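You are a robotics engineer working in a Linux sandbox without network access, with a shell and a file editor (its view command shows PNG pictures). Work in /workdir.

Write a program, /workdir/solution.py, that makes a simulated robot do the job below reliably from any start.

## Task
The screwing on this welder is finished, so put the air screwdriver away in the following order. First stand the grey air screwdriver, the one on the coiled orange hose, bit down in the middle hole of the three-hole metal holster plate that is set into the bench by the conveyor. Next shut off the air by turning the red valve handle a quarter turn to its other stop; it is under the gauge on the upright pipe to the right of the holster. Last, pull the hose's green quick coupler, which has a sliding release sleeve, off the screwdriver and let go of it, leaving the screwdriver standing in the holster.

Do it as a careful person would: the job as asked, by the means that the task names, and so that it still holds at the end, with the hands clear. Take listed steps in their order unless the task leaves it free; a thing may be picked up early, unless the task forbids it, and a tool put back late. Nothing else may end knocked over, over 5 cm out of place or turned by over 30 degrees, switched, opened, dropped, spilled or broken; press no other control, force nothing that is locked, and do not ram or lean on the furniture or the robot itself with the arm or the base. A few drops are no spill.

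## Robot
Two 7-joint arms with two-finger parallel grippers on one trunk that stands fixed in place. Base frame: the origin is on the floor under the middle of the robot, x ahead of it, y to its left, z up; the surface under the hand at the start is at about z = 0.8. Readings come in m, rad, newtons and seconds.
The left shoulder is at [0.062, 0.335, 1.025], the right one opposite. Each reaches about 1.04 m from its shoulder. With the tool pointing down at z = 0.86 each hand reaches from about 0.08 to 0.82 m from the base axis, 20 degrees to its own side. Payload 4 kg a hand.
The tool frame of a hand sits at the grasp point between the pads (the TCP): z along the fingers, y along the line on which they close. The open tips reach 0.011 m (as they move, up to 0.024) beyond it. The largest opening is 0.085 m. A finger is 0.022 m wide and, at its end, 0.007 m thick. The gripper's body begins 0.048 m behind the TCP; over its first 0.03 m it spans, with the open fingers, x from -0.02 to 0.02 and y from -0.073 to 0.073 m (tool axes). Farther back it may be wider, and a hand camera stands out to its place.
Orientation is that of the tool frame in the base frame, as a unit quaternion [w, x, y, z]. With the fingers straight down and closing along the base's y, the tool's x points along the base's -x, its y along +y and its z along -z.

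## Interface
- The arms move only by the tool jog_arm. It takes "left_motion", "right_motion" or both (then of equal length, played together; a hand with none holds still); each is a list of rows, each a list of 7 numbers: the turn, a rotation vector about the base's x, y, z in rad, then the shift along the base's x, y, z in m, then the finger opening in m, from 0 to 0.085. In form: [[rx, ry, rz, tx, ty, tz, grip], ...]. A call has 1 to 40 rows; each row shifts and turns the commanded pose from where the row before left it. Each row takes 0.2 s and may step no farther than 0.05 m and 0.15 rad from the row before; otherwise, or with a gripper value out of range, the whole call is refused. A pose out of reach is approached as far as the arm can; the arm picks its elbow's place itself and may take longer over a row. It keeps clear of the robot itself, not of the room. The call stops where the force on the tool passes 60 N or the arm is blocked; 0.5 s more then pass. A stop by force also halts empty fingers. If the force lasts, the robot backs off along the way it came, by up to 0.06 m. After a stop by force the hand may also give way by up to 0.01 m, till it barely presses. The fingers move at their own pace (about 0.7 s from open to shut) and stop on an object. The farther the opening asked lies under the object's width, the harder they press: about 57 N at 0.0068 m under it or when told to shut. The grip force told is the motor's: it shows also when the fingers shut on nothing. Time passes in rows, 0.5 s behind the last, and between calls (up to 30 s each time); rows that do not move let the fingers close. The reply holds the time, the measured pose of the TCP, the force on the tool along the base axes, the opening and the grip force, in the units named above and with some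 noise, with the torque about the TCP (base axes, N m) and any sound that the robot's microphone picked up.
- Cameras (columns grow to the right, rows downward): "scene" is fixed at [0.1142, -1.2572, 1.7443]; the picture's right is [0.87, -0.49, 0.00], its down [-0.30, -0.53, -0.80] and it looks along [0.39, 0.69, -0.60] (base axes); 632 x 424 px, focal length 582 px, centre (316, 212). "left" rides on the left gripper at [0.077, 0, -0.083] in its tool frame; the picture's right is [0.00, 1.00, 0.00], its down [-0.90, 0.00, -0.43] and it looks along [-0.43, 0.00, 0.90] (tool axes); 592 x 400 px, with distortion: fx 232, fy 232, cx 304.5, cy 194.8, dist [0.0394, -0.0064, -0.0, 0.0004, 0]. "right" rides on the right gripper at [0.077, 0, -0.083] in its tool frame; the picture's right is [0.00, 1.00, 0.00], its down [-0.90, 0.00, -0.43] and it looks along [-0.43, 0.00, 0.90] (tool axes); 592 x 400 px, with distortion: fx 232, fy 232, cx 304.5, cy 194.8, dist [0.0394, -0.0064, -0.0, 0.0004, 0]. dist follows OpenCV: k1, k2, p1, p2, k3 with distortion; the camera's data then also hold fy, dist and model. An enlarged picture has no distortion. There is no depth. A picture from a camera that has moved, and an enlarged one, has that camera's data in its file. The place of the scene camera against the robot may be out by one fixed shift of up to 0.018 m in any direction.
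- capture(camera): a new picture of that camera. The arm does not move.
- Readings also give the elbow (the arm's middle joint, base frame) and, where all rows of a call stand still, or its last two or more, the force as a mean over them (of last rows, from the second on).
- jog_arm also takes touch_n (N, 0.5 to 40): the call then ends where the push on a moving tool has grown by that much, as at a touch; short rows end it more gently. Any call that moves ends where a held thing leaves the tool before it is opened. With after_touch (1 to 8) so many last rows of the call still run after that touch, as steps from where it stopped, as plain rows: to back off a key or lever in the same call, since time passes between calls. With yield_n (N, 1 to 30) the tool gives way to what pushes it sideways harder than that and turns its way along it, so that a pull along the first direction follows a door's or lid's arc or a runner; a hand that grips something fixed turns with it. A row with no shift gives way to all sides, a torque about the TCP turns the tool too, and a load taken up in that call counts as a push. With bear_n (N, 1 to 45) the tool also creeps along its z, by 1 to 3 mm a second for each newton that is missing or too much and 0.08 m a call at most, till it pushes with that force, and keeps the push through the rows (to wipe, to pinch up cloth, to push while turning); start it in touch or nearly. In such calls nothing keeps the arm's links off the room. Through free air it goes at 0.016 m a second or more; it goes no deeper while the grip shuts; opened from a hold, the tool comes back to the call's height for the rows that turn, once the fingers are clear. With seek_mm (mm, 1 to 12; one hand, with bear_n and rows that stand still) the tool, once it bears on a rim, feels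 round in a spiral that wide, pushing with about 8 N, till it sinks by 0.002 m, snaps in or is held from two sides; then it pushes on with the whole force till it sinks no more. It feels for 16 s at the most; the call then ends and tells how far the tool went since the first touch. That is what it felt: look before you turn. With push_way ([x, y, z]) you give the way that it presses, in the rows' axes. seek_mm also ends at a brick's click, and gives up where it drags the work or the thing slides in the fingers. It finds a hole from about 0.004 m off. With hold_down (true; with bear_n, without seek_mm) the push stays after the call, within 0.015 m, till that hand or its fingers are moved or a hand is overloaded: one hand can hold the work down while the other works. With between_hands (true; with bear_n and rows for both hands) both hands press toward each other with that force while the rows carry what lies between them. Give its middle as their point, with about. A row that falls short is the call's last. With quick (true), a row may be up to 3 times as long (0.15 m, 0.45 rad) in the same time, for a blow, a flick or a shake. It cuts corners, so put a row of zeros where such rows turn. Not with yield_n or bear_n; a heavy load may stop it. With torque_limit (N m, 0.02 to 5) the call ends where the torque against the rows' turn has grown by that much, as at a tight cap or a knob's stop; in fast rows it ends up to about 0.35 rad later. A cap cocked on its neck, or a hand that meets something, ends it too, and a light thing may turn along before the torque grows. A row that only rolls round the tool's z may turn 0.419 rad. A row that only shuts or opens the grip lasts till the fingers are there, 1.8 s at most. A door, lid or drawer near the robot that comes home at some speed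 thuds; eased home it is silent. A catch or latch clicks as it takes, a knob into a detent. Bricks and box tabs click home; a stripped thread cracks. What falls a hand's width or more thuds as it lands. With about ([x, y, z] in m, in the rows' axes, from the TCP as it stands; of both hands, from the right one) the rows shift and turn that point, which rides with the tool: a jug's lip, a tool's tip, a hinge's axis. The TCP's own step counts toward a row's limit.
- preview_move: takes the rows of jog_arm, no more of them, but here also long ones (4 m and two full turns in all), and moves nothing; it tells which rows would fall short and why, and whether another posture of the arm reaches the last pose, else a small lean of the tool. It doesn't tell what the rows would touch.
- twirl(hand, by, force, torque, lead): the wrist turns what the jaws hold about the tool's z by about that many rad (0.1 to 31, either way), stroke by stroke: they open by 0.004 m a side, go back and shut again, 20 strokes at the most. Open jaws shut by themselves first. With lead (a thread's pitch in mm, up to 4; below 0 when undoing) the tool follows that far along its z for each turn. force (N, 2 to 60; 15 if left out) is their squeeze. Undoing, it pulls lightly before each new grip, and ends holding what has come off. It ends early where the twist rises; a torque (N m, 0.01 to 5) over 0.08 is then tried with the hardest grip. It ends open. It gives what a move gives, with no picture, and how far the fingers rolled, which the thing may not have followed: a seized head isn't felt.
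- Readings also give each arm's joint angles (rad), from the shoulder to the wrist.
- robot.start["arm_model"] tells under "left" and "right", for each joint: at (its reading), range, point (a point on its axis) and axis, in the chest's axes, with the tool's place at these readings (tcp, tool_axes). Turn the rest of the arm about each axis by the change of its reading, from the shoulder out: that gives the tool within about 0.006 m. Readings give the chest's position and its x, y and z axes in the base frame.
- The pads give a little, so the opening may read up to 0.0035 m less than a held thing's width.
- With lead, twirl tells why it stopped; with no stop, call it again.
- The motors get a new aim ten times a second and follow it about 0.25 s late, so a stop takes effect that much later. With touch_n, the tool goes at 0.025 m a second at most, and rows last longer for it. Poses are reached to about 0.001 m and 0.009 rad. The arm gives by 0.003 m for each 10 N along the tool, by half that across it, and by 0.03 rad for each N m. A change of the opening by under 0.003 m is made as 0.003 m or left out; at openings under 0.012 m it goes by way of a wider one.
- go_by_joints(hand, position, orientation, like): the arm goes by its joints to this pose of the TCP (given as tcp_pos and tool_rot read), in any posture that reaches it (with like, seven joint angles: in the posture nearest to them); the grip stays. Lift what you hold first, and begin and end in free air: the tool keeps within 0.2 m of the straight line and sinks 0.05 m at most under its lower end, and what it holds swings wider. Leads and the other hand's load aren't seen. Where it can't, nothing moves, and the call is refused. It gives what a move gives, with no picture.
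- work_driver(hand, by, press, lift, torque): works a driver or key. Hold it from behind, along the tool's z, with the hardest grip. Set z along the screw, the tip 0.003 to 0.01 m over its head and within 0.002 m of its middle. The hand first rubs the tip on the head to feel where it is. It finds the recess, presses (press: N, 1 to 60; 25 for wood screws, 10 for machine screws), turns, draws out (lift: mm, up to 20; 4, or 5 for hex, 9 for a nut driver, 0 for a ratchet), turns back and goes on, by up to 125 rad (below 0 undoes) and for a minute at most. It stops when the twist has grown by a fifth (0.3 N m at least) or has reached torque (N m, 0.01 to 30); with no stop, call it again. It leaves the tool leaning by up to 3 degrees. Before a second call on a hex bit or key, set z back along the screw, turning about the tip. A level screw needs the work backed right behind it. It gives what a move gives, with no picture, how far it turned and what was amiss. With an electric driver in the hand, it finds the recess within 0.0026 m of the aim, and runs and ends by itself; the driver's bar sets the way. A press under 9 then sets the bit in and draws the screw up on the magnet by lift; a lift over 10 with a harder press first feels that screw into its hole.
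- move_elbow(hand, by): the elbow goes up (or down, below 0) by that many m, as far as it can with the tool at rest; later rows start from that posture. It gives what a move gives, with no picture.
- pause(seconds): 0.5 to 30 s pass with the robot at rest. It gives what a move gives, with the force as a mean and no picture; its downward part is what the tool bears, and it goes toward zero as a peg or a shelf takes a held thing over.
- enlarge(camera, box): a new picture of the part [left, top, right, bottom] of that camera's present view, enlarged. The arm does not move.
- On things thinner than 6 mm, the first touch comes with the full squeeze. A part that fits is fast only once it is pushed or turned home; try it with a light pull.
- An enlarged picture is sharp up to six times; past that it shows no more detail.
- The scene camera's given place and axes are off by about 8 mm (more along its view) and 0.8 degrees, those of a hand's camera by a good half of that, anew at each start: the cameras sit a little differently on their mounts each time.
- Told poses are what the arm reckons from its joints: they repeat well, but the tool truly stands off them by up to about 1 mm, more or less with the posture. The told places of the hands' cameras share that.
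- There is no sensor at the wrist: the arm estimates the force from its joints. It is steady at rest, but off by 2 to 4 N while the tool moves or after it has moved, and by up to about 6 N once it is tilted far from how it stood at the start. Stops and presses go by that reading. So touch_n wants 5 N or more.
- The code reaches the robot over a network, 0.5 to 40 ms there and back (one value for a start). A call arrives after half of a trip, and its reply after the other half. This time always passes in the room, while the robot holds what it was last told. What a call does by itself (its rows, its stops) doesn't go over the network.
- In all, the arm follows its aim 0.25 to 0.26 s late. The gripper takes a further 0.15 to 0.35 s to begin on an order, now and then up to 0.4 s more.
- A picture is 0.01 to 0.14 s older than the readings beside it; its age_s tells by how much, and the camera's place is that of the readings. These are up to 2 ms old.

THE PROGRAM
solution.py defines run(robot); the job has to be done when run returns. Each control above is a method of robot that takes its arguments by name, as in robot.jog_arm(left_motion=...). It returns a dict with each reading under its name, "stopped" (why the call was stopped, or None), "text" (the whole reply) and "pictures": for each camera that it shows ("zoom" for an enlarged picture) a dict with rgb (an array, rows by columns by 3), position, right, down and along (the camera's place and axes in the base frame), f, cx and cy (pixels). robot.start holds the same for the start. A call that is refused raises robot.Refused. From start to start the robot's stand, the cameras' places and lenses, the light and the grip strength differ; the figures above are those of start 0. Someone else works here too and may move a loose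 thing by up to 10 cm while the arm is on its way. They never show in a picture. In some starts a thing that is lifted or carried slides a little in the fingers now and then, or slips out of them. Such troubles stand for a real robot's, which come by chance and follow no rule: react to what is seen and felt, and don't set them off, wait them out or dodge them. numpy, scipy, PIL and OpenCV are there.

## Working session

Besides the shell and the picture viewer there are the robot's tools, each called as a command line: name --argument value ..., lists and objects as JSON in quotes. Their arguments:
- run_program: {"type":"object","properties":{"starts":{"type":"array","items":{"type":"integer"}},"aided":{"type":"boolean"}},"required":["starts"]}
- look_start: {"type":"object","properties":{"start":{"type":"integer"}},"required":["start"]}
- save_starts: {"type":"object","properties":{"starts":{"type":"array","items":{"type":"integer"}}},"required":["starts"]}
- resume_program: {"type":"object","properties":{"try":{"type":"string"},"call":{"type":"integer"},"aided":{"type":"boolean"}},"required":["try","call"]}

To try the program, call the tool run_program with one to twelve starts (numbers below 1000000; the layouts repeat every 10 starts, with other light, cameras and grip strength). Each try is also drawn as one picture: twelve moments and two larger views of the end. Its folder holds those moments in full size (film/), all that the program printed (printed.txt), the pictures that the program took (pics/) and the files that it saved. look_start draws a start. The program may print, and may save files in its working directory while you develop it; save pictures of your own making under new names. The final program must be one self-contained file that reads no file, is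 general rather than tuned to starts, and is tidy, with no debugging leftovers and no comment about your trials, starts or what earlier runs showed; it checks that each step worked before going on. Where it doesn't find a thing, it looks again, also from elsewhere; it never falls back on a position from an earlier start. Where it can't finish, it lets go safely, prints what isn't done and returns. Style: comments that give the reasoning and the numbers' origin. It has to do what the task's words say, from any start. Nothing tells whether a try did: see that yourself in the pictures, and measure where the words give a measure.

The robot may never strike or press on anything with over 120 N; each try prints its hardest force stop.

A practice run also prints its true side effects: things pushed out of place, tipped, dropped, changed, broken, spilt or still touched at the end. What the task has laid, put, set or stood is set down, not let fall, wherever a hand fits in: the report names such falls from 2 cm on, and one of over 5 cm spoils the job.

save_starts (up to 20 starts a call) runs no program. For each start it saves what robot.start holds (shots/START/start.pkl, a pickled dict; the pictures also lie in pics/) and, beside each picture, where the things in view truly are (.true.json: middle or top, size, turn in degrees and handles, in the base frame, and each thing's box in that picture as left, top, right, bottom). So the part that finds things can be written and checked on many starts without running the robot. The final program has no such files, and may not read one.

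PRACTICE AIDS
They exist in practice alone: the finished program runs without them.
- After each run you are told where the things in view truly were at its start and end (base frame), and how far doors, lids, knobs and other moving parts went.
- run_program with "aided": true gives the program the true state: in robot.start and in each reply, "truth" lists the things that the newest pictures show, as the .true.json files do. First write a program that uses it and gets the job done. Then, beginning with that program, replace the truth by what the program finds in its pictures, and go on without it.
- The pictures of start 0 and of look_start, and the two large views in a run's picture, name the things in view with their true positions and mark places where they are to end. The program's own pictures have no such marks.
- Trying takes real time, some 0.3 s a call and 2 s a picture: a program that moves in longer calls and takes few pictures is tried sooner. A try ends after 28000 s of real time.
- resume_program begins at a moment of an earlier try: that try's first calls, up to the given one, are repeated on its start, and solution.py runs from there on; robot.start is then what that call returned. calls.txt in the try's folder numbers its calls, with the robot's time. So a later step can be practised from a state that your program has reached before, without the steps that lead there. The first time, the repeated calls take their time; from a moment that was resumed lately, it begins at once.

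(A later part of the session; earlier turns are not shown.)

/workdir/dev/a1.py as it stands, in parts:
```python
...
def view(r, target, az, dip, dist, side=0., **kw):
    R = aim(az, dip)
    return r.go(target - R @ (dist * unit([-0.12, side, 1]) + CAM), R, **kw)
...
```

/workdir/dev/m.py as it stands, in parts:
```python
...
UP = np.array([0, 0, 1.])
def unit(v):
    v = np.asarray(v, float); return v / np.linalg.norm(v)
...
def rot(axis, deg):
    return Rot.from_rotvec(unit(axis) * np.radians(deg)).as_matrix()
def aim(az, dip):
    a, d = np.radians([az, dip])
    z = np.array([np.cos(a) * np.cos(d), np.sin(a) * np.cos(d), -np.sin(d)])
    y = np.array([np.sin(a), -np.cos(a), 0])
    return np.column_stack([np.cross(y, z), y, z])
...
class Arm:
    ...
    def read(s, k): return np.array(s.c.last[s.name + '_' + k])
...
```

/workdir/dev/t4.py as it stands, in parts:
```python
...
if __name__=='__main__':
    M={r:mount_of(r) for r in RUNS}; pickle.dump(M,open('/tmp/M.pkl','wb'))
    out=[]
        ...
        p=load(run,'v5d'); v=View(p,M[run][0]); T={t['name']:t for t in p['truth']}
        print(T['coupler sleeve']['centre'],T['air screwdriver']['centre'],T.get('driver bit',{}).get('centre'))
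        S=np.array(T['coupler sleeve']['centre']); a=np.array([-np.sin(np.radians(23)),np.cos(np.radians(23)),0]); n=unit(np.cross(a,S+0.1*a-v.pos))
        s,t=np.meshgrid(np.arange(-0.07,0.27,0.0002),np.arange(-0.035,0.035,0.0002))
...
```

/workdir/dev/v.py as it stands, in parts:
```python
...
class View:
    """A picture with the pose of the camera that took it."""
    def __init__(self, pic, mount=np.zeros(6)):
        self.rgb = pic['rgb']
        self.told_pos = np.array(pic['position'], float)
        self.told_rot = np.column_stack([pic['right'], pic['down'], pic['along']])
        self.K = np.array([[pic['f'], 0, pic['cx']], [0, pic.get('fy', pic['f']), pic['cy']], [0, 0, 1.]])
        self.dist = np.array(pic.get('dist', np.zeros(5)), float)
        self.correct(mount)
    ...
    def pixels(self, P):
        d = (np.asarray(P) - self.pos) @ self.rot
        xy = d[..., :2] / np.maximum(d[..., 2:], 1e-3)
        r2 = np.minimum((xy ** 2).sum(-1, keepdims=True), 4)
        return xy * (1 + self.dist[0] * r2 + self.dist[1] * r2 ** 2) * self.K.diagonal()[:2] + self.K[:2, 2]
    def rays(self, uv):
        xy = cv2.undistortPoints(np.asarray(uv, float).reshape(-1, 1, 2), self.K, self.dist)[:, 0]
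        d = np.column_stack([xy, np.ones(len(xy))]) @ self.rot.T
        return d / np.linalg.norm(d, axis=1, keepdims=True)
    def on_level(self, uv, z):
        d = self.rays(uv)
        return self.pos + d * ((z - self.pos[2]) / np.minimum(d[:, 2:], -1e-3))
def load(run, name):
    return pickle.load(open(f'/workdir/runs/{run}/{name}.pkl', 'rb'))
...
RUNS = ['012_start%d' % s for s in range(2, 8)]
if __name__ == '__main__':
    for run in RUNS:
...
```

View /tmp/a.png

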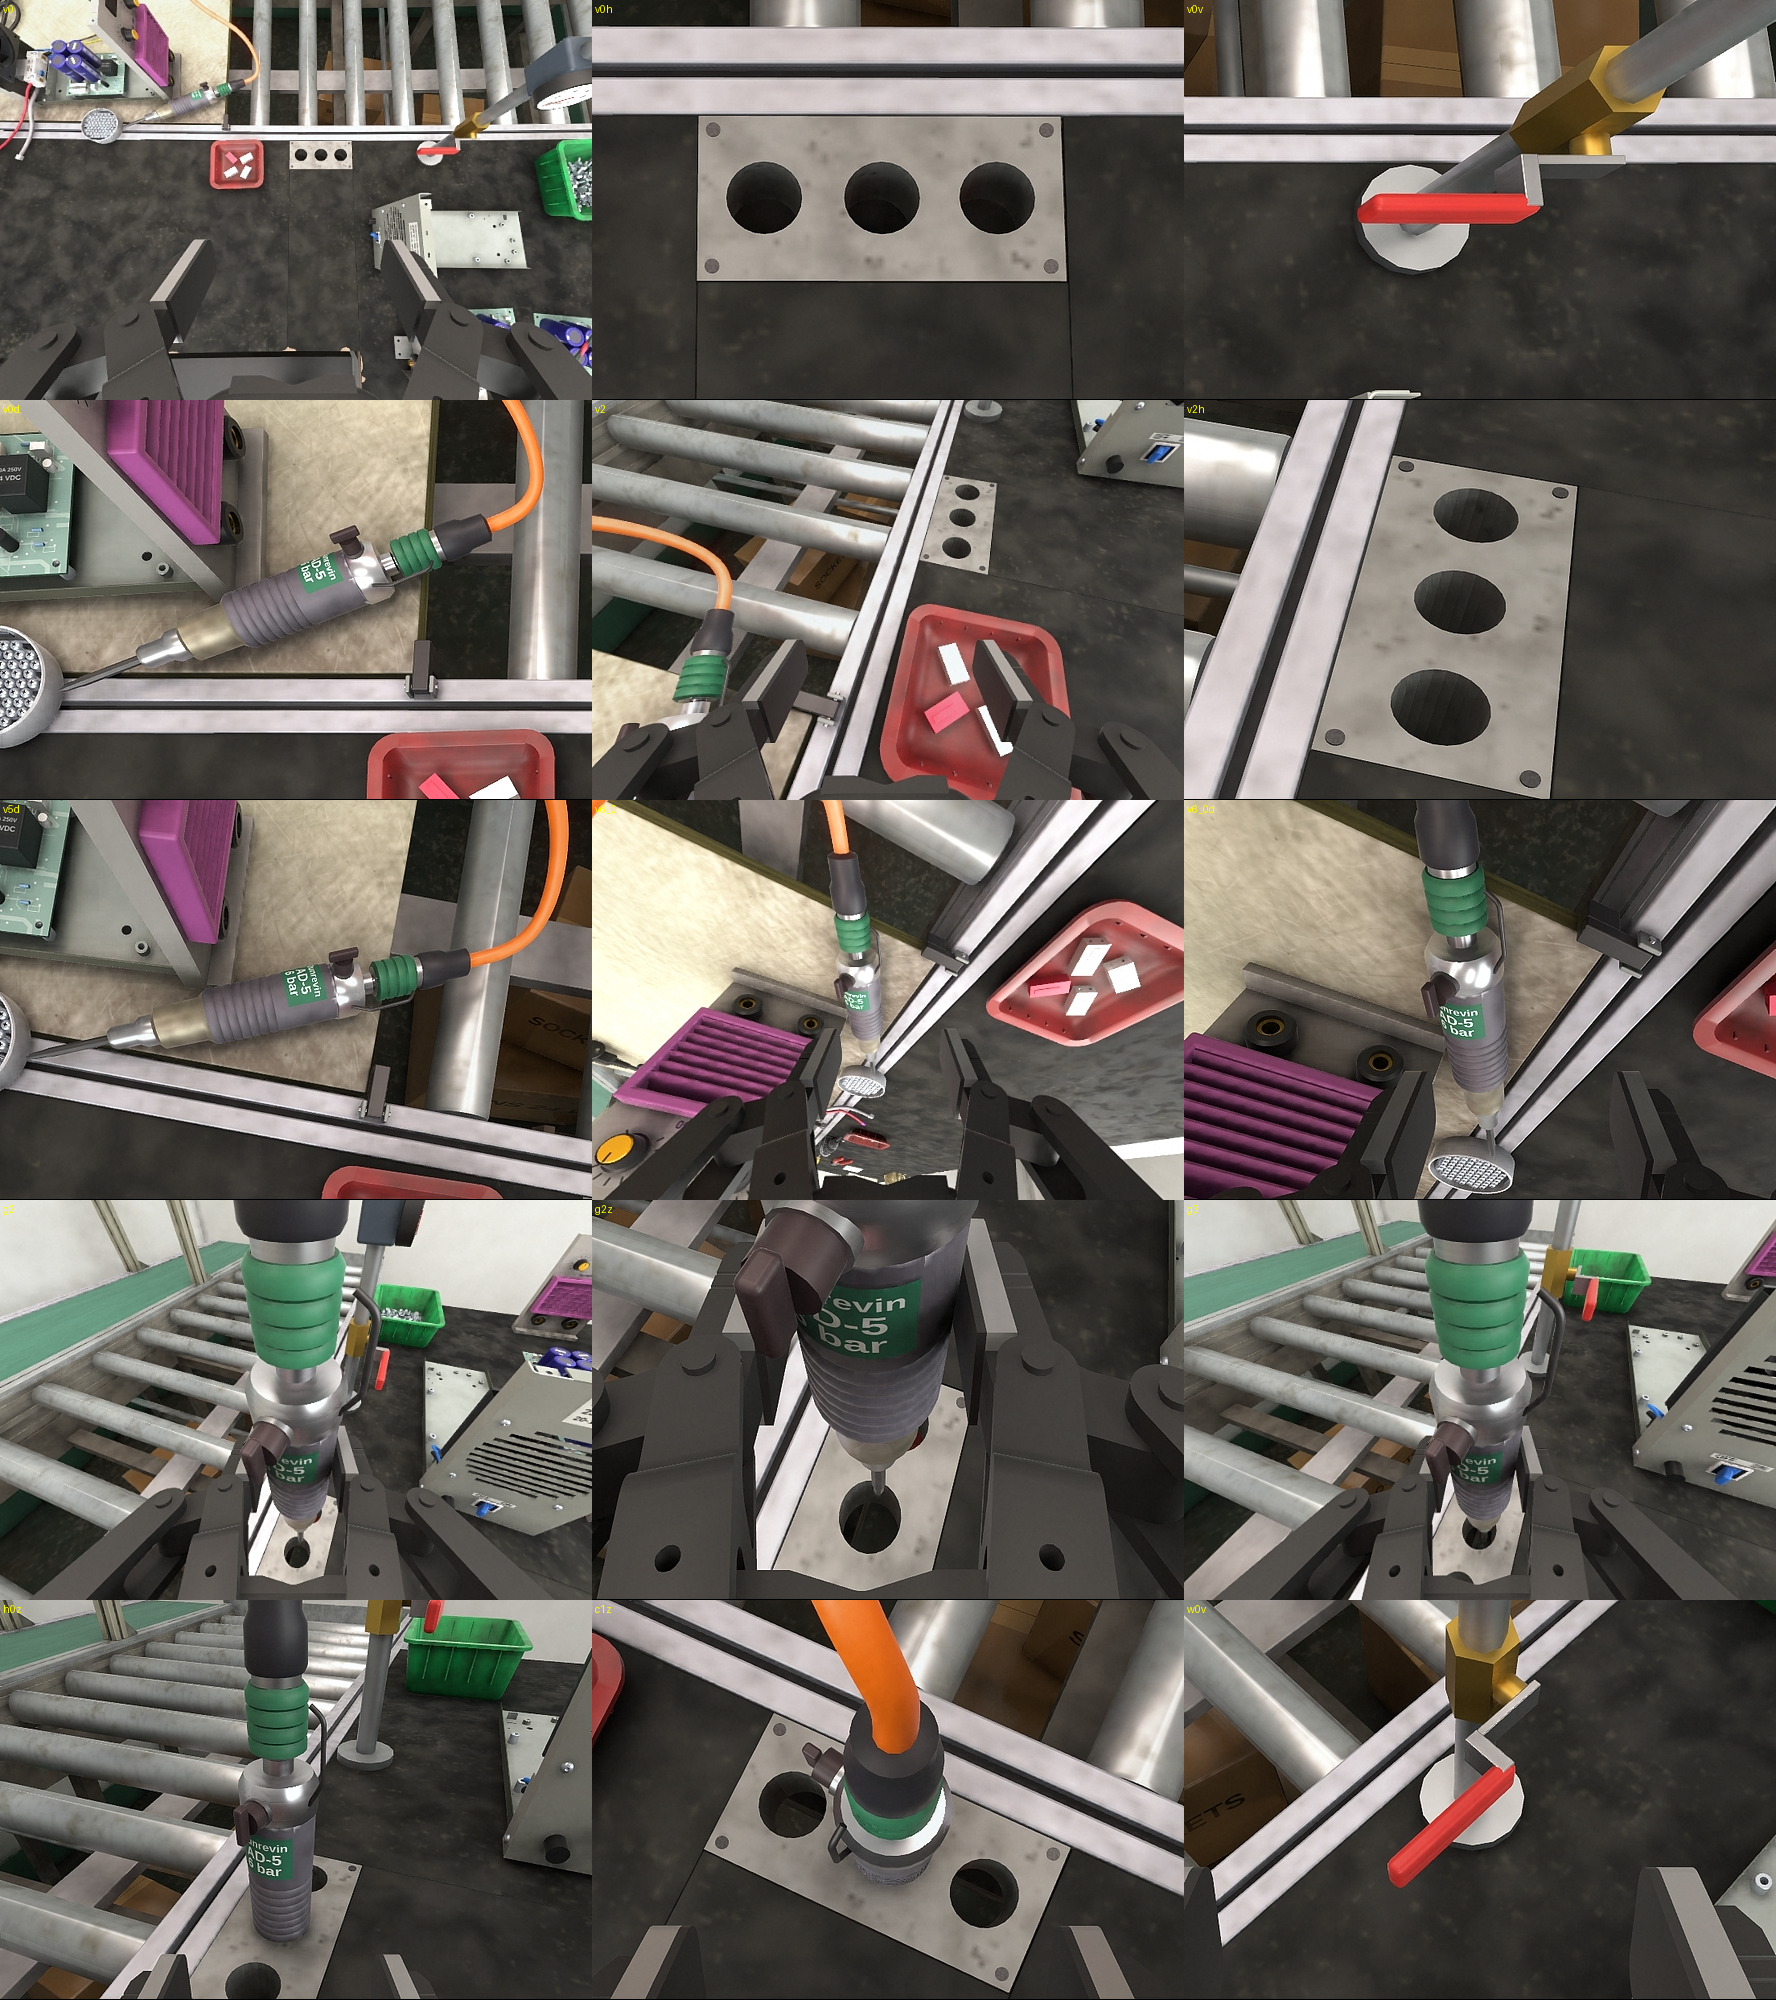

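```bash
cd /workdir/dev; rm /tmp/a.png; python3 - <<'E'
s=open('t4.py').read()
s=s.replace("        print(T['coupler sleeve']['centre'],T['air screwdriver']['centre'],T.get('driver bit',{}).get('centre'))\n","        T6={t['name']:t for t in load(run,'v7')['truth']}; T['coupler sleeve']=T6['coupler sleeve']; print(T6['coupler sleeve']['centre'],T['air screwdriver']['centre'])\n")
open('t4.py','w').write(s)
E
python3 t4.py
```

```text
[0.78, -0.213, 0.818] [0.74, -0.131, 0.819]
[0.78, -0.163, 0.818] [0.74, -0.081, 0.819]
[0.78, -0.163, 0.818] [0.74, -0.081, 0.819]
```

View /tmp/a.png

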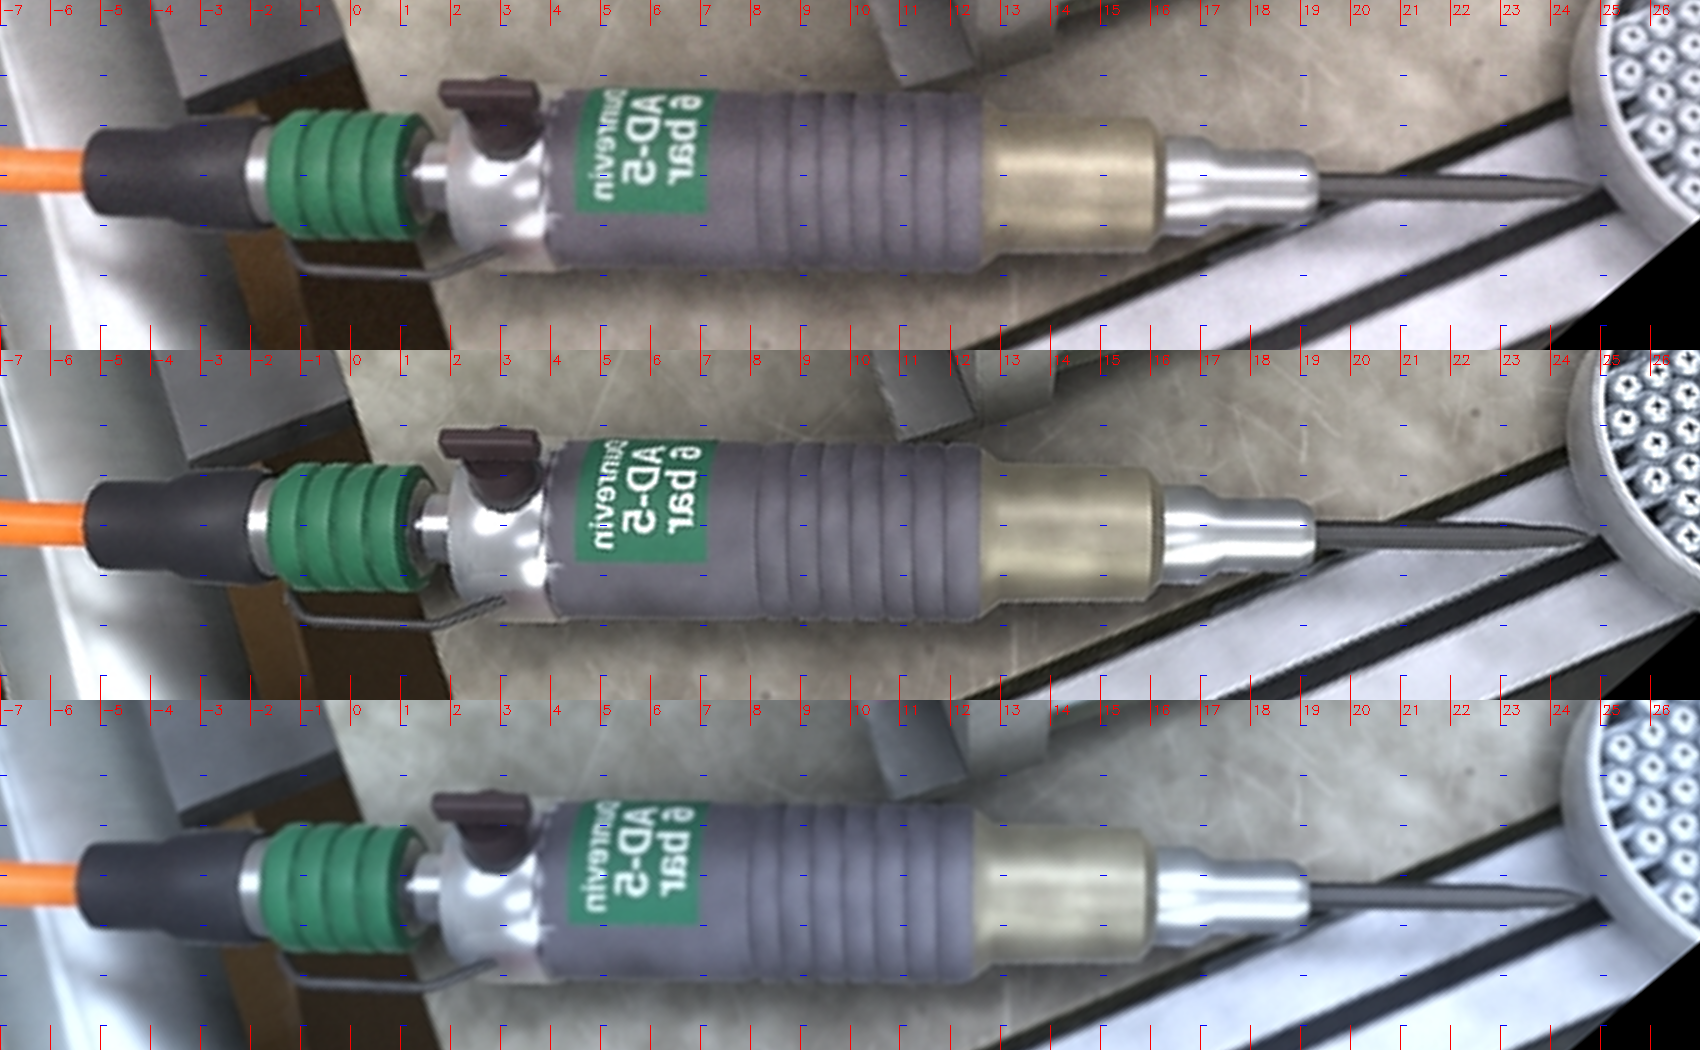

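```bash
cd /workdir/dev; cat > w.py <<'E'
from v import *
def colour(view, name):
    lo, hi, sat, val = {'green': (120, 175, .3, .12), 'orange': (12, 40, .5, .5), 'red': (-15, 10, .5, .3), 'brass': (33, 58, .5, .25)}[name]
    h, s, v = cv2.split(cv2.cvtColor(view.rgb.astype(np.float32) / 255, cv2.COLOR_RGB2HSV))
    return (((h - lo) % 360 < hi - lo) & (s > sat) & (v > val)).astype(np.uint8)
def sample(img, uv):
    flat = uv.reshape(len(uv), -1, 2).astype(np.float32)
    return cv2.remap(img, flat[..., 0], flat[..., 1], cv2.INTER_LINEAR, borderMode=cv2.BORDER_REPLICATE)
# (from, to, radius)
PARTS = [(-.032, -.019, .0115), (-.012, .012, .0128), (.025, .124, .0178), (.133, .158, .0136), (.177, .19, .0083), (.197, .235, .0025)]
RINGS = [(-.052, .006), (-.0135, .0115), (.0135, .012), (.126, .0178), (.16, .013), (.192, .008)]
SIDES = np.array([(s, r) for a, b, r in PARTS for s in np.linspace(a, b, int((b - a) / .006) + 2)])
def geometry(view, C, A):
    to = view.pos - C
    to -= A * (to * A).sum(1, keepdims=True)
    rho = np.linalg.norm(to, axis=1, keepdims=True)
    e1 = (to / rho)[:, None]; e2 = np.cross(A[:, None], e1)
    def at(s, r, phi):
        s, r, phi = (np.asarray(x, float)[..., None] for x in (s, r, phi))
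        return C[:, None] + s * A[:, None] + r * (np.cos(phi) * e1 + np.sin(phi) * e2)
    return at, rho
def likeness(view, C, A, gap, parts=False):
    if not hasattr(view, 'lab'):
        view.lab = cv2.GaussianBlur(cv2.cvtColor(view.rgb.astype(np.float32) / 255, cv2.COLOR_RGB2Lab) * np.float32([1, 2, 2]), (0, 0), 0.8)
        view.green, view.orange = (cv2.GaussianBlur(colour(view, n).astype(np.float32), (0, 0), 0.8) for n in ('green', 'orange'))
    at, rho = geometry(view, C, A)
    s, r = np.tile(SIDES, (2, 1)).T
    phi = np.arccos(np.minimum(r / rho, 1)) * np.repeat([1, -1], len(SIDES))
    rs, rr = np.repeat(RINGS, 5, axis=0).T; rphi = np.tile(np.linspace(-.9, .9, 5), len(RINGS))
    P = np.hstack([at(s, r, phi), at(rs, rr, rphi)])
    Q = np.hstack([at(s, r + 1e-4, phi), at(rs + 1e-4, rr, rphi)])
    uv = view.pixels(P); n = view.pixels(Q) - uv
    n *= (np.maximum(gap * view.K[0, 0] / np.linalg.norm(P - view.pos, axis=2), 1) / (np.linalg.norm(n, axis=2) + 1e-9))[..., None]
    step = np.linalg.norm(sample(view.lab, uv + n) - sample(view.lab, uv - n), axis=2)
    edges = (step / (step + 12)).mean(1)
    ss, pp = (g.ravel() for g in np.meshgrid(np.linspace(-.011, .011, 5), np.linspace(-1, 1, 5)))
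    green = sample(view.green, view.pixels(at(ss, .0128, pp))).mean(1)
    beside = sample(view.green, view.pixels(at([-.025, -.019, .019, .03], [.0115, .011, .0065, .0175], 0))).mean(1)
    hose = sample(view.orange, view.pixels(at([-.056, -.06, -.064], .004, 0))).mean(1)
    if parts: return edges, green, beside, hose, uv
    return edges + 0.3 * (green - beside) + 0.1 * hose
def fit(views, c, a, spread, lean, prior=None):
    rng = np.random.default_rng(0)
    pivot = 0.1
    u = unit(np.cross(a, [1, 0.3, 0.1])); basis = np.array([u, np.cross(a, u)])
    mean = np.zeros(5); cov = np.diag(np.r_[[spread] * 3, [np.radians(lean)] * 2] ** 2)
    def pose(X):
        A = a + X[:, 3:] @ basis; A /= np.linalg.norm(A, axis=1, keepdims=True)
        return c + pivot * a + X[:, :3] - pivot * A, A
    for gap in np.geomspace(0.7 * spread, 0.0007, 14):
        X = rng.multivariate_normal(mean, cov, 400); C, A = pose(X)
        score = np.mean([likeness(v, C, A, gap) for v in views], axis=0)
        if prior: score -= prior(C, A)
        best = X[np.argsort(-score)[:40]]
        cov = 0.7 * np.cov(best.T) + 0.3 * cov; mean = best.mean(0)
    C, A = pose(mean[None]); return C[0], A[0]
def spot(view, z=0.818):
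    n, _, stats, mids = cv2.connectedComponentsWithStats(cv2.morphologyEx(colour(view, 'green'), cv2.MORPH_CLOSE, np.ones((3, 3))))
    best = (0, None, None); t = np.radians(np.arange(0, 360, 3)); A = np.column_stack([np.cos(t), np.sin(t), 0 * t])
    for k in range(1, n):
        c = view.on_level(mids[k], z)[0]
        size = np.sqrt(stats[k, 4]) * ((c - view.pos) @ view.rot[:, 2]) / view.K[0, 0]
        if 0.012 < size < 0.04:
            e, g, b, h, _ = likeness(view, np.tile(c, (len(A), 1)), A, 0.004, True)
            sc = e + 0.3 * (g - b) + 0.3 * h; i = sc.argmax()
            print('      cand', c.round(3), '%.3f' % size, np.round([sc[i], e[i], g[i], b[i], h[i]], 2))
            if sc[i] > best[0]: best = (sc[i], c, A[i])
    return best
def draw(view, c, a):
    im = view.rgb.copy(); e, g, b, h, uv = likeness(view, c[None], a[None], 0.001, True)
    for u, v in uv[0]: cv2.circle(im, (int(round(u)), int(round(v))), 1, (255, 0, 0), -1)
    cv2.putText(im, '%.2f %.2f %.2f %.2f' % (e[0], g[0], b[0], h[0]), (5, 15), 0, .5, (255, 255, 0)); return im
def truth(p, name): return next((np.array(t['centre']) for t in p['truth'] if t['name'] == name), None)
if __name__ == '__main__':
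    import time
    M = pickle.load(open('/tmp/M.pkl', 'rb')); ims = []
    for run in RUNS:
        m, H = M[run]; V = lambda n: View(load(run, n), m); print(run); dy = round((H[1, 1] + .495) * 20) / 20
        sc, c, a = spot(V('v0')); S = np.array([0.78, -0.263 + dy, 0.818])
        rep = lambda t, c, a: print('  ', t, ((c - S) * 1000).round(1), 'yaw %.1f pitch %.1f' % (np.degrees(np.arctan2(a[1], a[0])) - 90, np.degrees(a[2])))
        rep('spot', c, a); t0 = time.time()
        c, a = fit([V('v0d'), V('v5d')], c, a, 0.006, 3); rep('two %.1fs' % (time.time() - t0), c, a)
        c, a = fit([V('v6_0d')], c, a, 0.004, 2); rep('pre', c, a)
        p = load(run, 'g2'); R = aim(-70, 20); tcp = p['position'] - R @ [0.077, 0, -0.083]
        c, a = fit([V('g2'), V('g2z')], tcp + 0.011 * R[:, 2] + 0.074 * UP, -UP, 0.005, 4)
        print('   hand', ((c - truth(p, 'coupler sleeve')) * 1000).round(1), 'tilt', np.degrees(a[:2]).round(1), 'neck-hole', ((c + .16 * a - H[1]) * 1000).round(1), truth(p, 'driver bit'), truth(p, 'coupler sleeve'))
        if run[-1] in '245': ims += [draw(V('g2'), c, a), draw(V('g2z'), c, a)]
        p = load(run, 'h0'); c, a = fit([V('h0z')], H[1] + 0.126 * UP, -UP, 0.005, 4)
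        print('   stand', ((c - truth(p, 'coupler sleeve')) * 1000).round(1), 'tilt', np.degrees(a[:2]).round(1), 'foot-hole', ((c + .126 * a - H[1]) * 1000).round(1))
        if run[-1] in '245': ims += [draw(V('h0z'), c, a)]
    Image.fromarray(np.vstack([np.hstack(ims[i:i + 3]) for i in range(0, len(ims), 3)])).save('/tmp/a.png')
E
python3 w.py
```

```text
012_start2
      cand [ 0.994 -0.803  0.818] 0.033 [0.47 0.31 0.58 0.04 0.  ]
      cand [ 0.995 -0.916  0.818] 0.028 [0.5  0.34 0.53 0.01 0.  ]
      cand [ 0.995 -0.673  0.818] 0.018 [0.41 0.34 0.25 0.   0.  ]
      cand [ 0.996 -0.337  0.818] 0.014 [0.44 0.4  0.13 0.   0.  ]
      cand [ 0.779 -0.212  0.818] 0.023 [0.85 0.59 0.58 0.   0.29]
   spot [-0.9  1.5  0. ] yaw 24.0 pitch 0.0
   two 0.6s [-0.4  1.1 -1.6] yaw 23.4 pitch -0.7
   pre [ 0.2 -1.8 -0.2] yaw 23.5 pitch -0.2
   hand [ 0.  -2.2  0.9] tilt [-1.1  1.7] neck-hole [ -6.8   0.  135.1] [ 0.618 -0.445  0.878] [ 0.62  -0.448  1.094]
   stand [-0.  -1.7  0.9] tilt [-0.5  0.3] foot-hole [-1.7 -1.7  1. ]
012_start3
      cand [ 0.993 -0.855  0.818] 0.034 [0.42 0.3  0.96 0.56 0.  ]
      cand [ 0.993 -0.965  0.818] 0.025 [0.42 0.34 0.77 0.5  0.  ]
      cand [ 0.999 -0.721  0.818] 0.013 [0.32 0.28 0.13 0.   0.  ]
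      cand [ 0.997 -0.401  0.818] 0.030 [0.5  0.37 0.45 0.02 0.  ]
      cand [ 0.783 -0.265  0.818] 0.024 [0.81 0.63 0.62 0.   0.  ]
      cand [ 0.762 -0.977  0.818] 0.017 [0.37 0.31 0.19 0.   0.  ]
      cand [ 0.704 -0.978  0.818] 0.018 [0.48 0.48 0.2  0.21 0.  ]
   spot [ 2.8 -2.1  0. ] yaw 24.0 pitch 0.0
   two 0.6s [ 0.9 -1.8  1.7] yaw 23.2 pitch -0.4
   pre [ 0.7 -2.1  0.8] yaw 23.4 pitch -0.2
   hand [ 0.7 -5.  -0.1] tilt [-0.3  1.3] neck-hole [ -3.8   1.  132.6] [ 0.62  -0.495  0.878] [ 0.621 -0.495  1.094]
   stand [ 2.  -4.9 -0.1] tilt [-0.2  2.6] foot-hole [-0.1  4.3 -1.2]
012_start4
      cand [ 0.987 -0.872  0.818] 0.035 [0.5  0.33 0.69 0.12 0.  ]
      cand [ 0.991 -0.637  0.818] 0.023 [0.39 0.28 0.39 0.01 0.  ]
      cand [ 0.986 -0.758  0.818] 0.037 [0.46 0.27 0.71 0.09 0.  ]
      cand [ 0.988 -0.208  0.818] 0.026 [0.52 0.39 0.48 0.05 0.  ]
      cand [ 0.986 -0.305  0.818] 0.039 [0.5  0.37 0.63 0.2  0.  ]
      cand [ 0.992 -0.403  0.818] 0.017 [0.44 0.38 0.2  0.   0.  ]
      cand [ 0.993 -0.523  0.818] 0.016 [0.38 0.33 0.17 0.   0.  ]
      cand [ 0.779 -0.163  0.818] 0.026 [0.81 0.6  0.7  0.   0.  ]
      cand [ 0.762 -0.102  0.818] 0.016 [0.59 0.53 0.19 0.   0.  ]
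      cand [ 0.715 -0.978  0.818] 0.033 [0.5  0.37 0.56 0.13 0.  ]
   spot [-1.4  0.2  0. ] yaw 24.0 pitch 0.0
   two 0.5s [ 0.9  0.2 -3.8] yaw 23.5 pitch -0.2
   pre [ 0.  -0.5 -1. ] yaw 23.4 pitch -0.4
   hand [ 2.5 -4.8 -1.5] tilt [-0.7  1.5] neck-hole [ -3.5  -2.1 135. ] [ 0.619 -0.396  0.879] [ 0.62  -0.397  1.095]
   stand [-6.2  5.9  3.7] tilt [-3.6  3.4] foot-hole [ 3.1 -3.1  6.7]
012_start5
      cand [ 0.991 -0.92   0.818] 0.023 [0.43 0.32 0.35 0.   0.  ]
      cand [ 0.992 -0.807  0.818] 0.023 [0.37 0.27 0.33 0.   0.  ]
      cand [ 0.937 -1.016  0.818] 0.019 [0.29 0.28 0.06 0.05 0.  ]
      cand [ 0.778 -0.214  0.818] 0.023 [0.75 0.57 0.59 0.   0.03]
   spot [-2.3 -1.4  0. ] yaw 24.0 pitch 0.0
   two 0.6s [-2.  -1.2 -3. ] yaw 24.0 pitch 1.3
   pre [-3.6  8.8 -9.6] yaw 24.2 pitch 2.1
   hand [-2.5 -0.3 -1.2] tilt [-1.7  3.5] neck-hole [ -4.7   6.8 134.3] [ 0.618 -0.44   0.877] [ 0.623 -0.449  1.093]
   stand [-2.1 -1.7 -1.7] tilt [-0.4  1.4] foot-hole [-0.6  1.6  0.5]
012_start6
      cand [ 1.004 -0.963  0.818] 0.026 [0.44 0.34 0.64 0.32 0.  ]
      cand [ 1.001 -0.857  0.818] 0.023 [0.39 0.3  0.34 0.04 0.  ]
      cand [ 1.001 -0.301  0.818] 0.013 [0.48 0.32 0.11 0.05 0.47]
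      cand [ 0.9   -0.978  0.818] 0.036 [0.34 0.31 0.21 0.12 0.  ]
      cand [ 0.784 -0.261  0.818] 0.025 [0.89 0.59 0.68 0.   0.3 ]
      cand [ 0.766 -0.2    0.818] 0.014 [0.56 0.52 0.11 0.   0.  ]
      cand [ 0.764 -0.975  0.818] 0.016 [0.42 0.42 0.11 0.1  0.  ]
      cand [ 0.708 -0.975  0.818] 0.020 [0.48 0.47 0.25 0.21 0.  ]
   spot [3.5 2.3 0. ] yaw 24.0 pitch 0.0
   two 0.6s [1.1 2.5 1.2] yaw 23.9 pitch 0.4
   pre [ 2.7 -0.3  1.3] yaw 23.5 pitch -0.3
   hand [ 2.9 -0.6 -1.9] tilt [-0.9  1.3] neck-hole [ -4.5  -0.1 133.3] [ 0.62  -0.496  0.88 ] [ 0.621 -0.497  1.096]
   stand [0.5 2.8 1. ] tilt [ 0.8 -2.2] foot-hole [ 2.3 -1.2  0.2]
012_start7
      cand [ 0.996 -0.874  0.818] 0.016 [0.34 0.3  0.13 0.01 0.  ]
      cand [ 0.993 -0.754  0.818] 0.026 [0.41 0.28 0.43 0.   0.  ]
      cand [ 0.987 -0.201  0.818] 0.032 [0.48 0.36 0.59 0.17 0.  ]
      cand [ 0.991 -0.299  0.818] 0.027 [0.49 0.36 0.45 0.02 0.  ]
      cand [ 0.776 -0.163  0.818] 0.026 [0.81 0.56 0.72 0.   0.1 ]
      cand [ 0.761 -0.102  0.818] 0.015 [0.55 0.5  0.18 0.   0.  ]
      cand [ 0.712 -0.979  0.818] 0.026 [0.52 0.4  0.45 0.05 0.  ]
   spot [-3.8 -0.5  0. ] yaw 24.0 pitch 0.0
   two 0.6s [-1.9 -1.  -2.7] yaw 23.3 pitch -0.5
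   pre [-1.2 -2.1  1. ] yaw 23.3 pitch -0.3
   hand [-0.4 -4.8 -1.9] tilt [-1.   1.2] neck-hole [ -4.4  -1.  137.3] [ 0.619 -0.396  0.881] [ 0.621 -0.396  1.097]
   stand [-1.  -3.6 -1.3] tilt [ 0.6 -1.9] foot-hole [ 0.2 -6.3  1.9]Traceback (most recent call last):
  File "/workdir/dev/w.py", line 91, in <module>
    Image.fromarray(np.vstack([np.hstack(ims[i:i + 3]) for i in range(0, len(ims), 3)])).save('/tmp/a.png')
                               ~~~~~~~~~^^^^^^^^^^^^^^
    return _nx.concatenate(arrs, 1, dtype=dtype, casting=casting)
           ~~~~~~~~~~~~~~~^^^^^^^^^^^^^^^^^^^^^^^^^^^^^^^^^^^^^^^
ValueError: all the input array dimensions except for the concatenation axis must match exactly, but along dimension 0, the array at index 0 has size 400 and the array at index 1 has size 399
```

```bash
cd /workdir/dev; cat >> v.py <<'E'
def sheet(ims, cols=3):
    M = Image.new('RGB', (592 * cols, 400 * -(-len(ims) // cols)))
    for k, i in enumerate(ims): M.paste(Image.fromarray(i), (592 * (k % cols), 400 * (k // cols)))
    M.save('/tmp/a.png')
E
sed -i 's/^    Image.fromarray(np.vstack(\[np.hstack.*/    sheet(ims)/' w.py; python3 w.py >/dev/null
```

```text
(no output)
```

View /tmp/a.png

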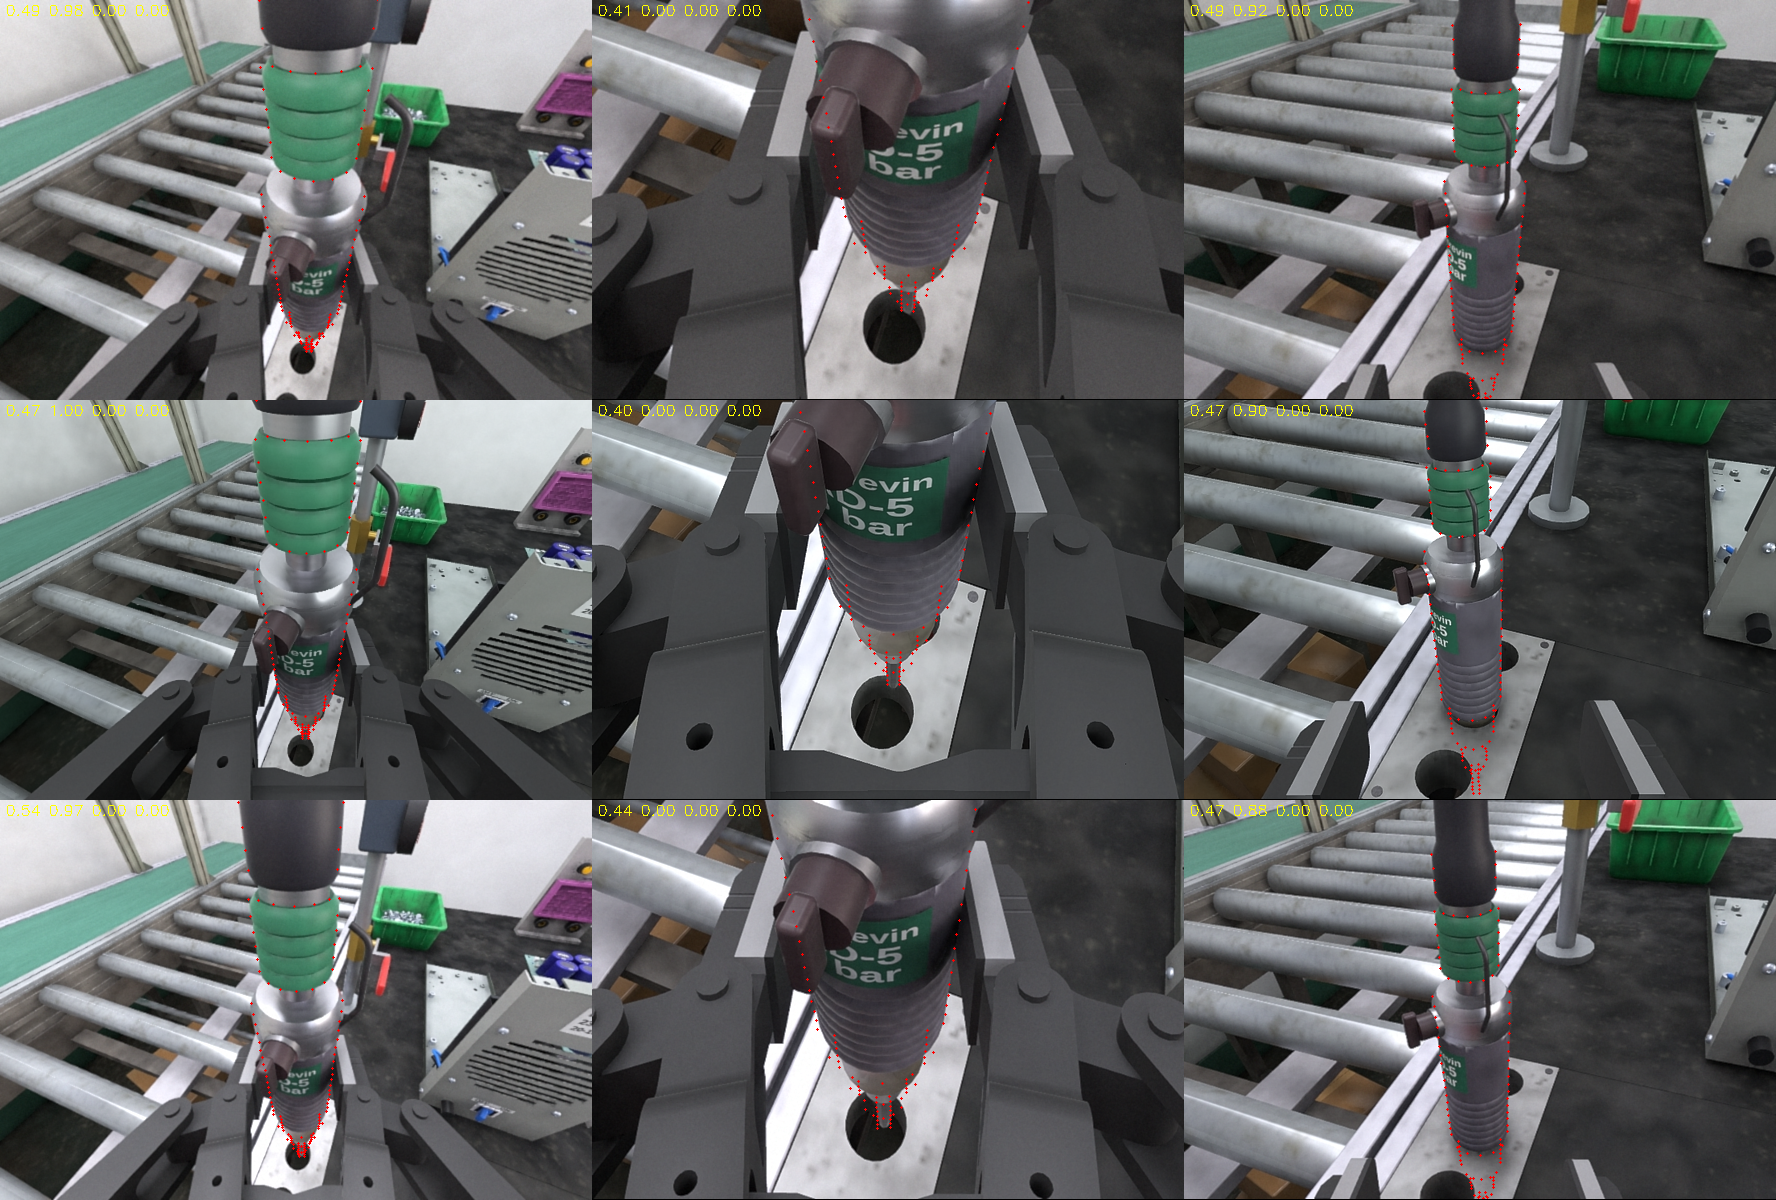

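```bash
cd /workdir/dev; cat > t5.py <<'E'
from w import *
M = pickle.load(open('/tmp/M.pkl', 'rb'))
def blobs(view, name, least=6):
    n, lab, st, mids = cv2.connectedComponentsWithStats(cv2.morphologyEx(colour(view, name), cv2.MORPH_CLOSE, np.ones((3, 3))))
    return [np.argwhere(lab == k)[:, ::-1] for k in range(1, n) if st[k, 4] >= least]
def meet(views, uvs):
    Ps = [np.eye(3) - np.outer(d, d) for d in (v.rays(u)[0] for v, u in zip(views, uvs))]
    p = np.linalg.solve(sum(Ps), sum(P @ v.pos for P, v in zip(Ps, views)))
    return p, max(np.linalg.norm(P @ (p - v.pos)) for P, v in zip(Ps, views))
ims=[]
for run in RUNS:
    m, H = M[run]; V = lambda n: View(load(run, n), m); dy = round((H[1, 1] + .495) * 20) / 20
    print(run, [n for n in ['v0v','v3v','v2v','w0v'] if glob.glob(f'/workdir/runs/{run}/{n}.pkl')])
    vs=[V('v0v'),V('w0v')]; T=np.array([0.581,-0.68+dy,0.94])
    for nm in ['red','brass']:
        bs=[max(blobs(v,nm),key=len) for v in vs]
        p,miss=meet(vs,[b.mean(0) for b in bs]); print('  ',nm,((p-T)*1000).round(1),'miss %.1f'%(miss*1000))
        if nm=='red':
            for v,b in zip(vs,bs):
                P=v.on_level(b,p[2]); w,e=np.linalg.eigh(np.cov(P[:,:2].T)); print('      yaw %.1f len %.3f wid %.3f'%(np.degrees(np.arctan(e[0,1]/e[1,1])),*np.sqrt(12*w[::-1])), 'hsv',cv2.cvtColor(v.rgb[b[:,1],b[:,0]][None].astype('f4')/255,cv2.COLOR_RGB2HSV)[0][:,1:].mean(0))
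    v=V('w1v'); b=max(blobs(v,'red'),key=len); d=v.rays(b.mean(0))[0]; q=v.pos+d*(0.581-v.pos[0])/d[0]; print('   up',((q-T-[0,-.07,.07])*1000).round(1), v.pos)
    for n in ['v0','v5d']:
        v=V(n); a=np.array([-np.sin(np.radians(23)),np.cos(np.radians(23)),0]); uv=v.pixels(np.array([0.78,-0.263+dy,0.818])+np.array([-.06,-.04,0.004])[:,None]*a)
        print('   ',n,cv2.cvtColor(sample(v.rgb,uv[None]).astype('f4')/255,cv2.COLOR_RGB2HSV)[0].round(2).tolist().__repr__()[:0],cv2.cvtColor(sample(v.rgb,uv[None]).astype('f4')/255,cv2.COLOR_RGB2HSV)[0].round(2).ravel())
    if run[-1] in '35': ims+=[V(n).rgb for n in ['v3','w0','w1']]
sheet(ims)
E
python3 t5.py
```

```text
012_start2 ['v0v', 'w0v']
   red [-1.6 -5.2  5.9] miss 0.4
      yaw -1.3 len 0.068 wid 0.012 hsv [0.7011 0.7763]
      yaw -0.6 len 0.065 wid 0.011 hsv [0.681  0.8413]
   brass [ 42.3 -68.9   1.2] miss 2.6
   up [ 0.  49.7 43.3] [ 0.5836 -0.5363  1.1573]
    v0  [ 24.68   0.5    0.97 290.     0.07   0.35 150.88   0.44   0.6 ]
    v5d  [ 24.     0.64   0.98 276.     0.07   0.28 150.     0.44   0.48]
012_start3 ['v0v', 'w0v']
   red [-1.6 -6.2  7.1] miss 0.4
      yaw -1.3 len 0.070 wid 0.013 hsv [0.7043 0.864 ]
      yaw -0.3 len 0.065 wid 0.012 hsv [0.7019 0.8095]
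   brass [ 46.7 -78.6  -6.2] miss 0.4
   up [  0.  -18.8 -16. ] [ 0.5781 -0.5785  1.1507]
    v0  [ 28.04   0.45   0.93 348.     0.06   0.35 144.3    0.45   0.68]
    v5d  [ 31.03   0.69   0.98   0.     0.04   0.32 142.15   0.37   0.69]
012_start4 ['v0v', 'w0v']
   red [-1.6 -4.6  5.8] miss 0.6
      yaw -0.8 len 0.067 wid 0.012 hsv [0.7051 0.7144]
      yaw -0.3 len 0.065 wid 0.011 hsv [0.6875 0.7571]
   brass [ 37.6 -66.4  13. ] miss 0.6
   up [  0.  -96.  -82.8] [ 0.5821 -0.4788  1.1482]
    v0  [ 35.26   0.38   1.   253.33   0.09   0.4  153.98   0.46   0.71]
    v5d  [ 25.56   0.67   1.   260.     0.09   0.27 151.64   0.46   0.47]
012_start5 ['v0v', 'w0v']
   red [-7.  -2.8  8. ] miss 0.8
      yaw -0.6 len 0.067 wid 0.012 hsv [0.6916 0.7592]
      yaw -0.1 len 0.063 wid 0.011 hsv [0.6704 0.8339]
   brass [ 37.9 -70.5   2.4] miss 1.2
   up [   0.  -178.1 -165.9] [ 0.5747 -0.5259  1.159 ]
    v0  [ 26.45   0.39   0.95 260.     0.08   0.44 155.82   0.41   0.65]
    v5d  [ 21.23   0.54   0.94 262.5    0.11   0.28 152.54   0.46   0.51]
012_start6 ['v0v', 'w0v']
   red [-0.8 -1.2  8.9] miss 0.2
      yaw -1.6 len 0.069 wid 0.012 hsv [0.6813 0.7763]
      yaw -0.5 len 0.064 wid 0.011 hsv [0.6787 0.7173]
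   brass [ 48.4 -75.7  -6.4] miss 1.1
   up [   0.  -568.7 -491.5] [ 0.5846 -0.5748  1.1534]
    v0  [ 24.94   0.48   0.64 220.     0.05   0.24 152.81   0.51   0.49]
    v5d  [ 24.94   0.75   0.93 240.     0.07   0.24 151.15   0.53   0.38]
012_start7 ['v0v', 'w0v']
   red [-3.8 -5.1  6.6] miss 0.1
      yaw -1.0 len 0.067 wid 0.012 hsv [0.6726 0.7971]
      yaw -0.5 len 0.064 wid 0.011 hsv [0.6613 0.7196]
   brass [ 48.1 -84.6 -18.7] miss 0.8
   up [  0.  164.6 145.3] [ 0.581  -0.4847  1.1559]
    v0  [ 26.87   0.4    0.93 227.37   0.19   0.4  162.63   0.48   0.62]
    v5d  [ 25.21   0.68   0.98 227.14   0.19   0.29 161.54   0.49   0.52]
```

```bash
cd /workdir/dev; cat > t6.py <<'E'
from w import *
M = pickle.load(open('/tmp/M.pkl', 'rb'))
run='012_start6'; m,H=M[run]; ims=[]
for n in ['v0v','w0v','w1v','v3','w0','c0']:
    v=View(load(run,n),m); im=v.rgb.copy()
    cs,_=cv2.findContours(colour(v,'red'),cv2.RETR_LIST,cv2.CHAIN_APPROX_NONE); cv2.drawContours(im,cs,-1,(0,255,255),1)
    for r in (0,0.035,0.07,0.105):
        u=v.pixels(np.array([0.581,-0.75,0.94])+r*(UP if n in('w1v','c0') else np.array([0,1,0]))); cv2.circle(im,tuple(u.round().astype(int).tolist()),2,(0,0,255),-1)
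    ims.append(im)
sheet(ims)
E
python3 t6.py
```

```text
(no output)
```

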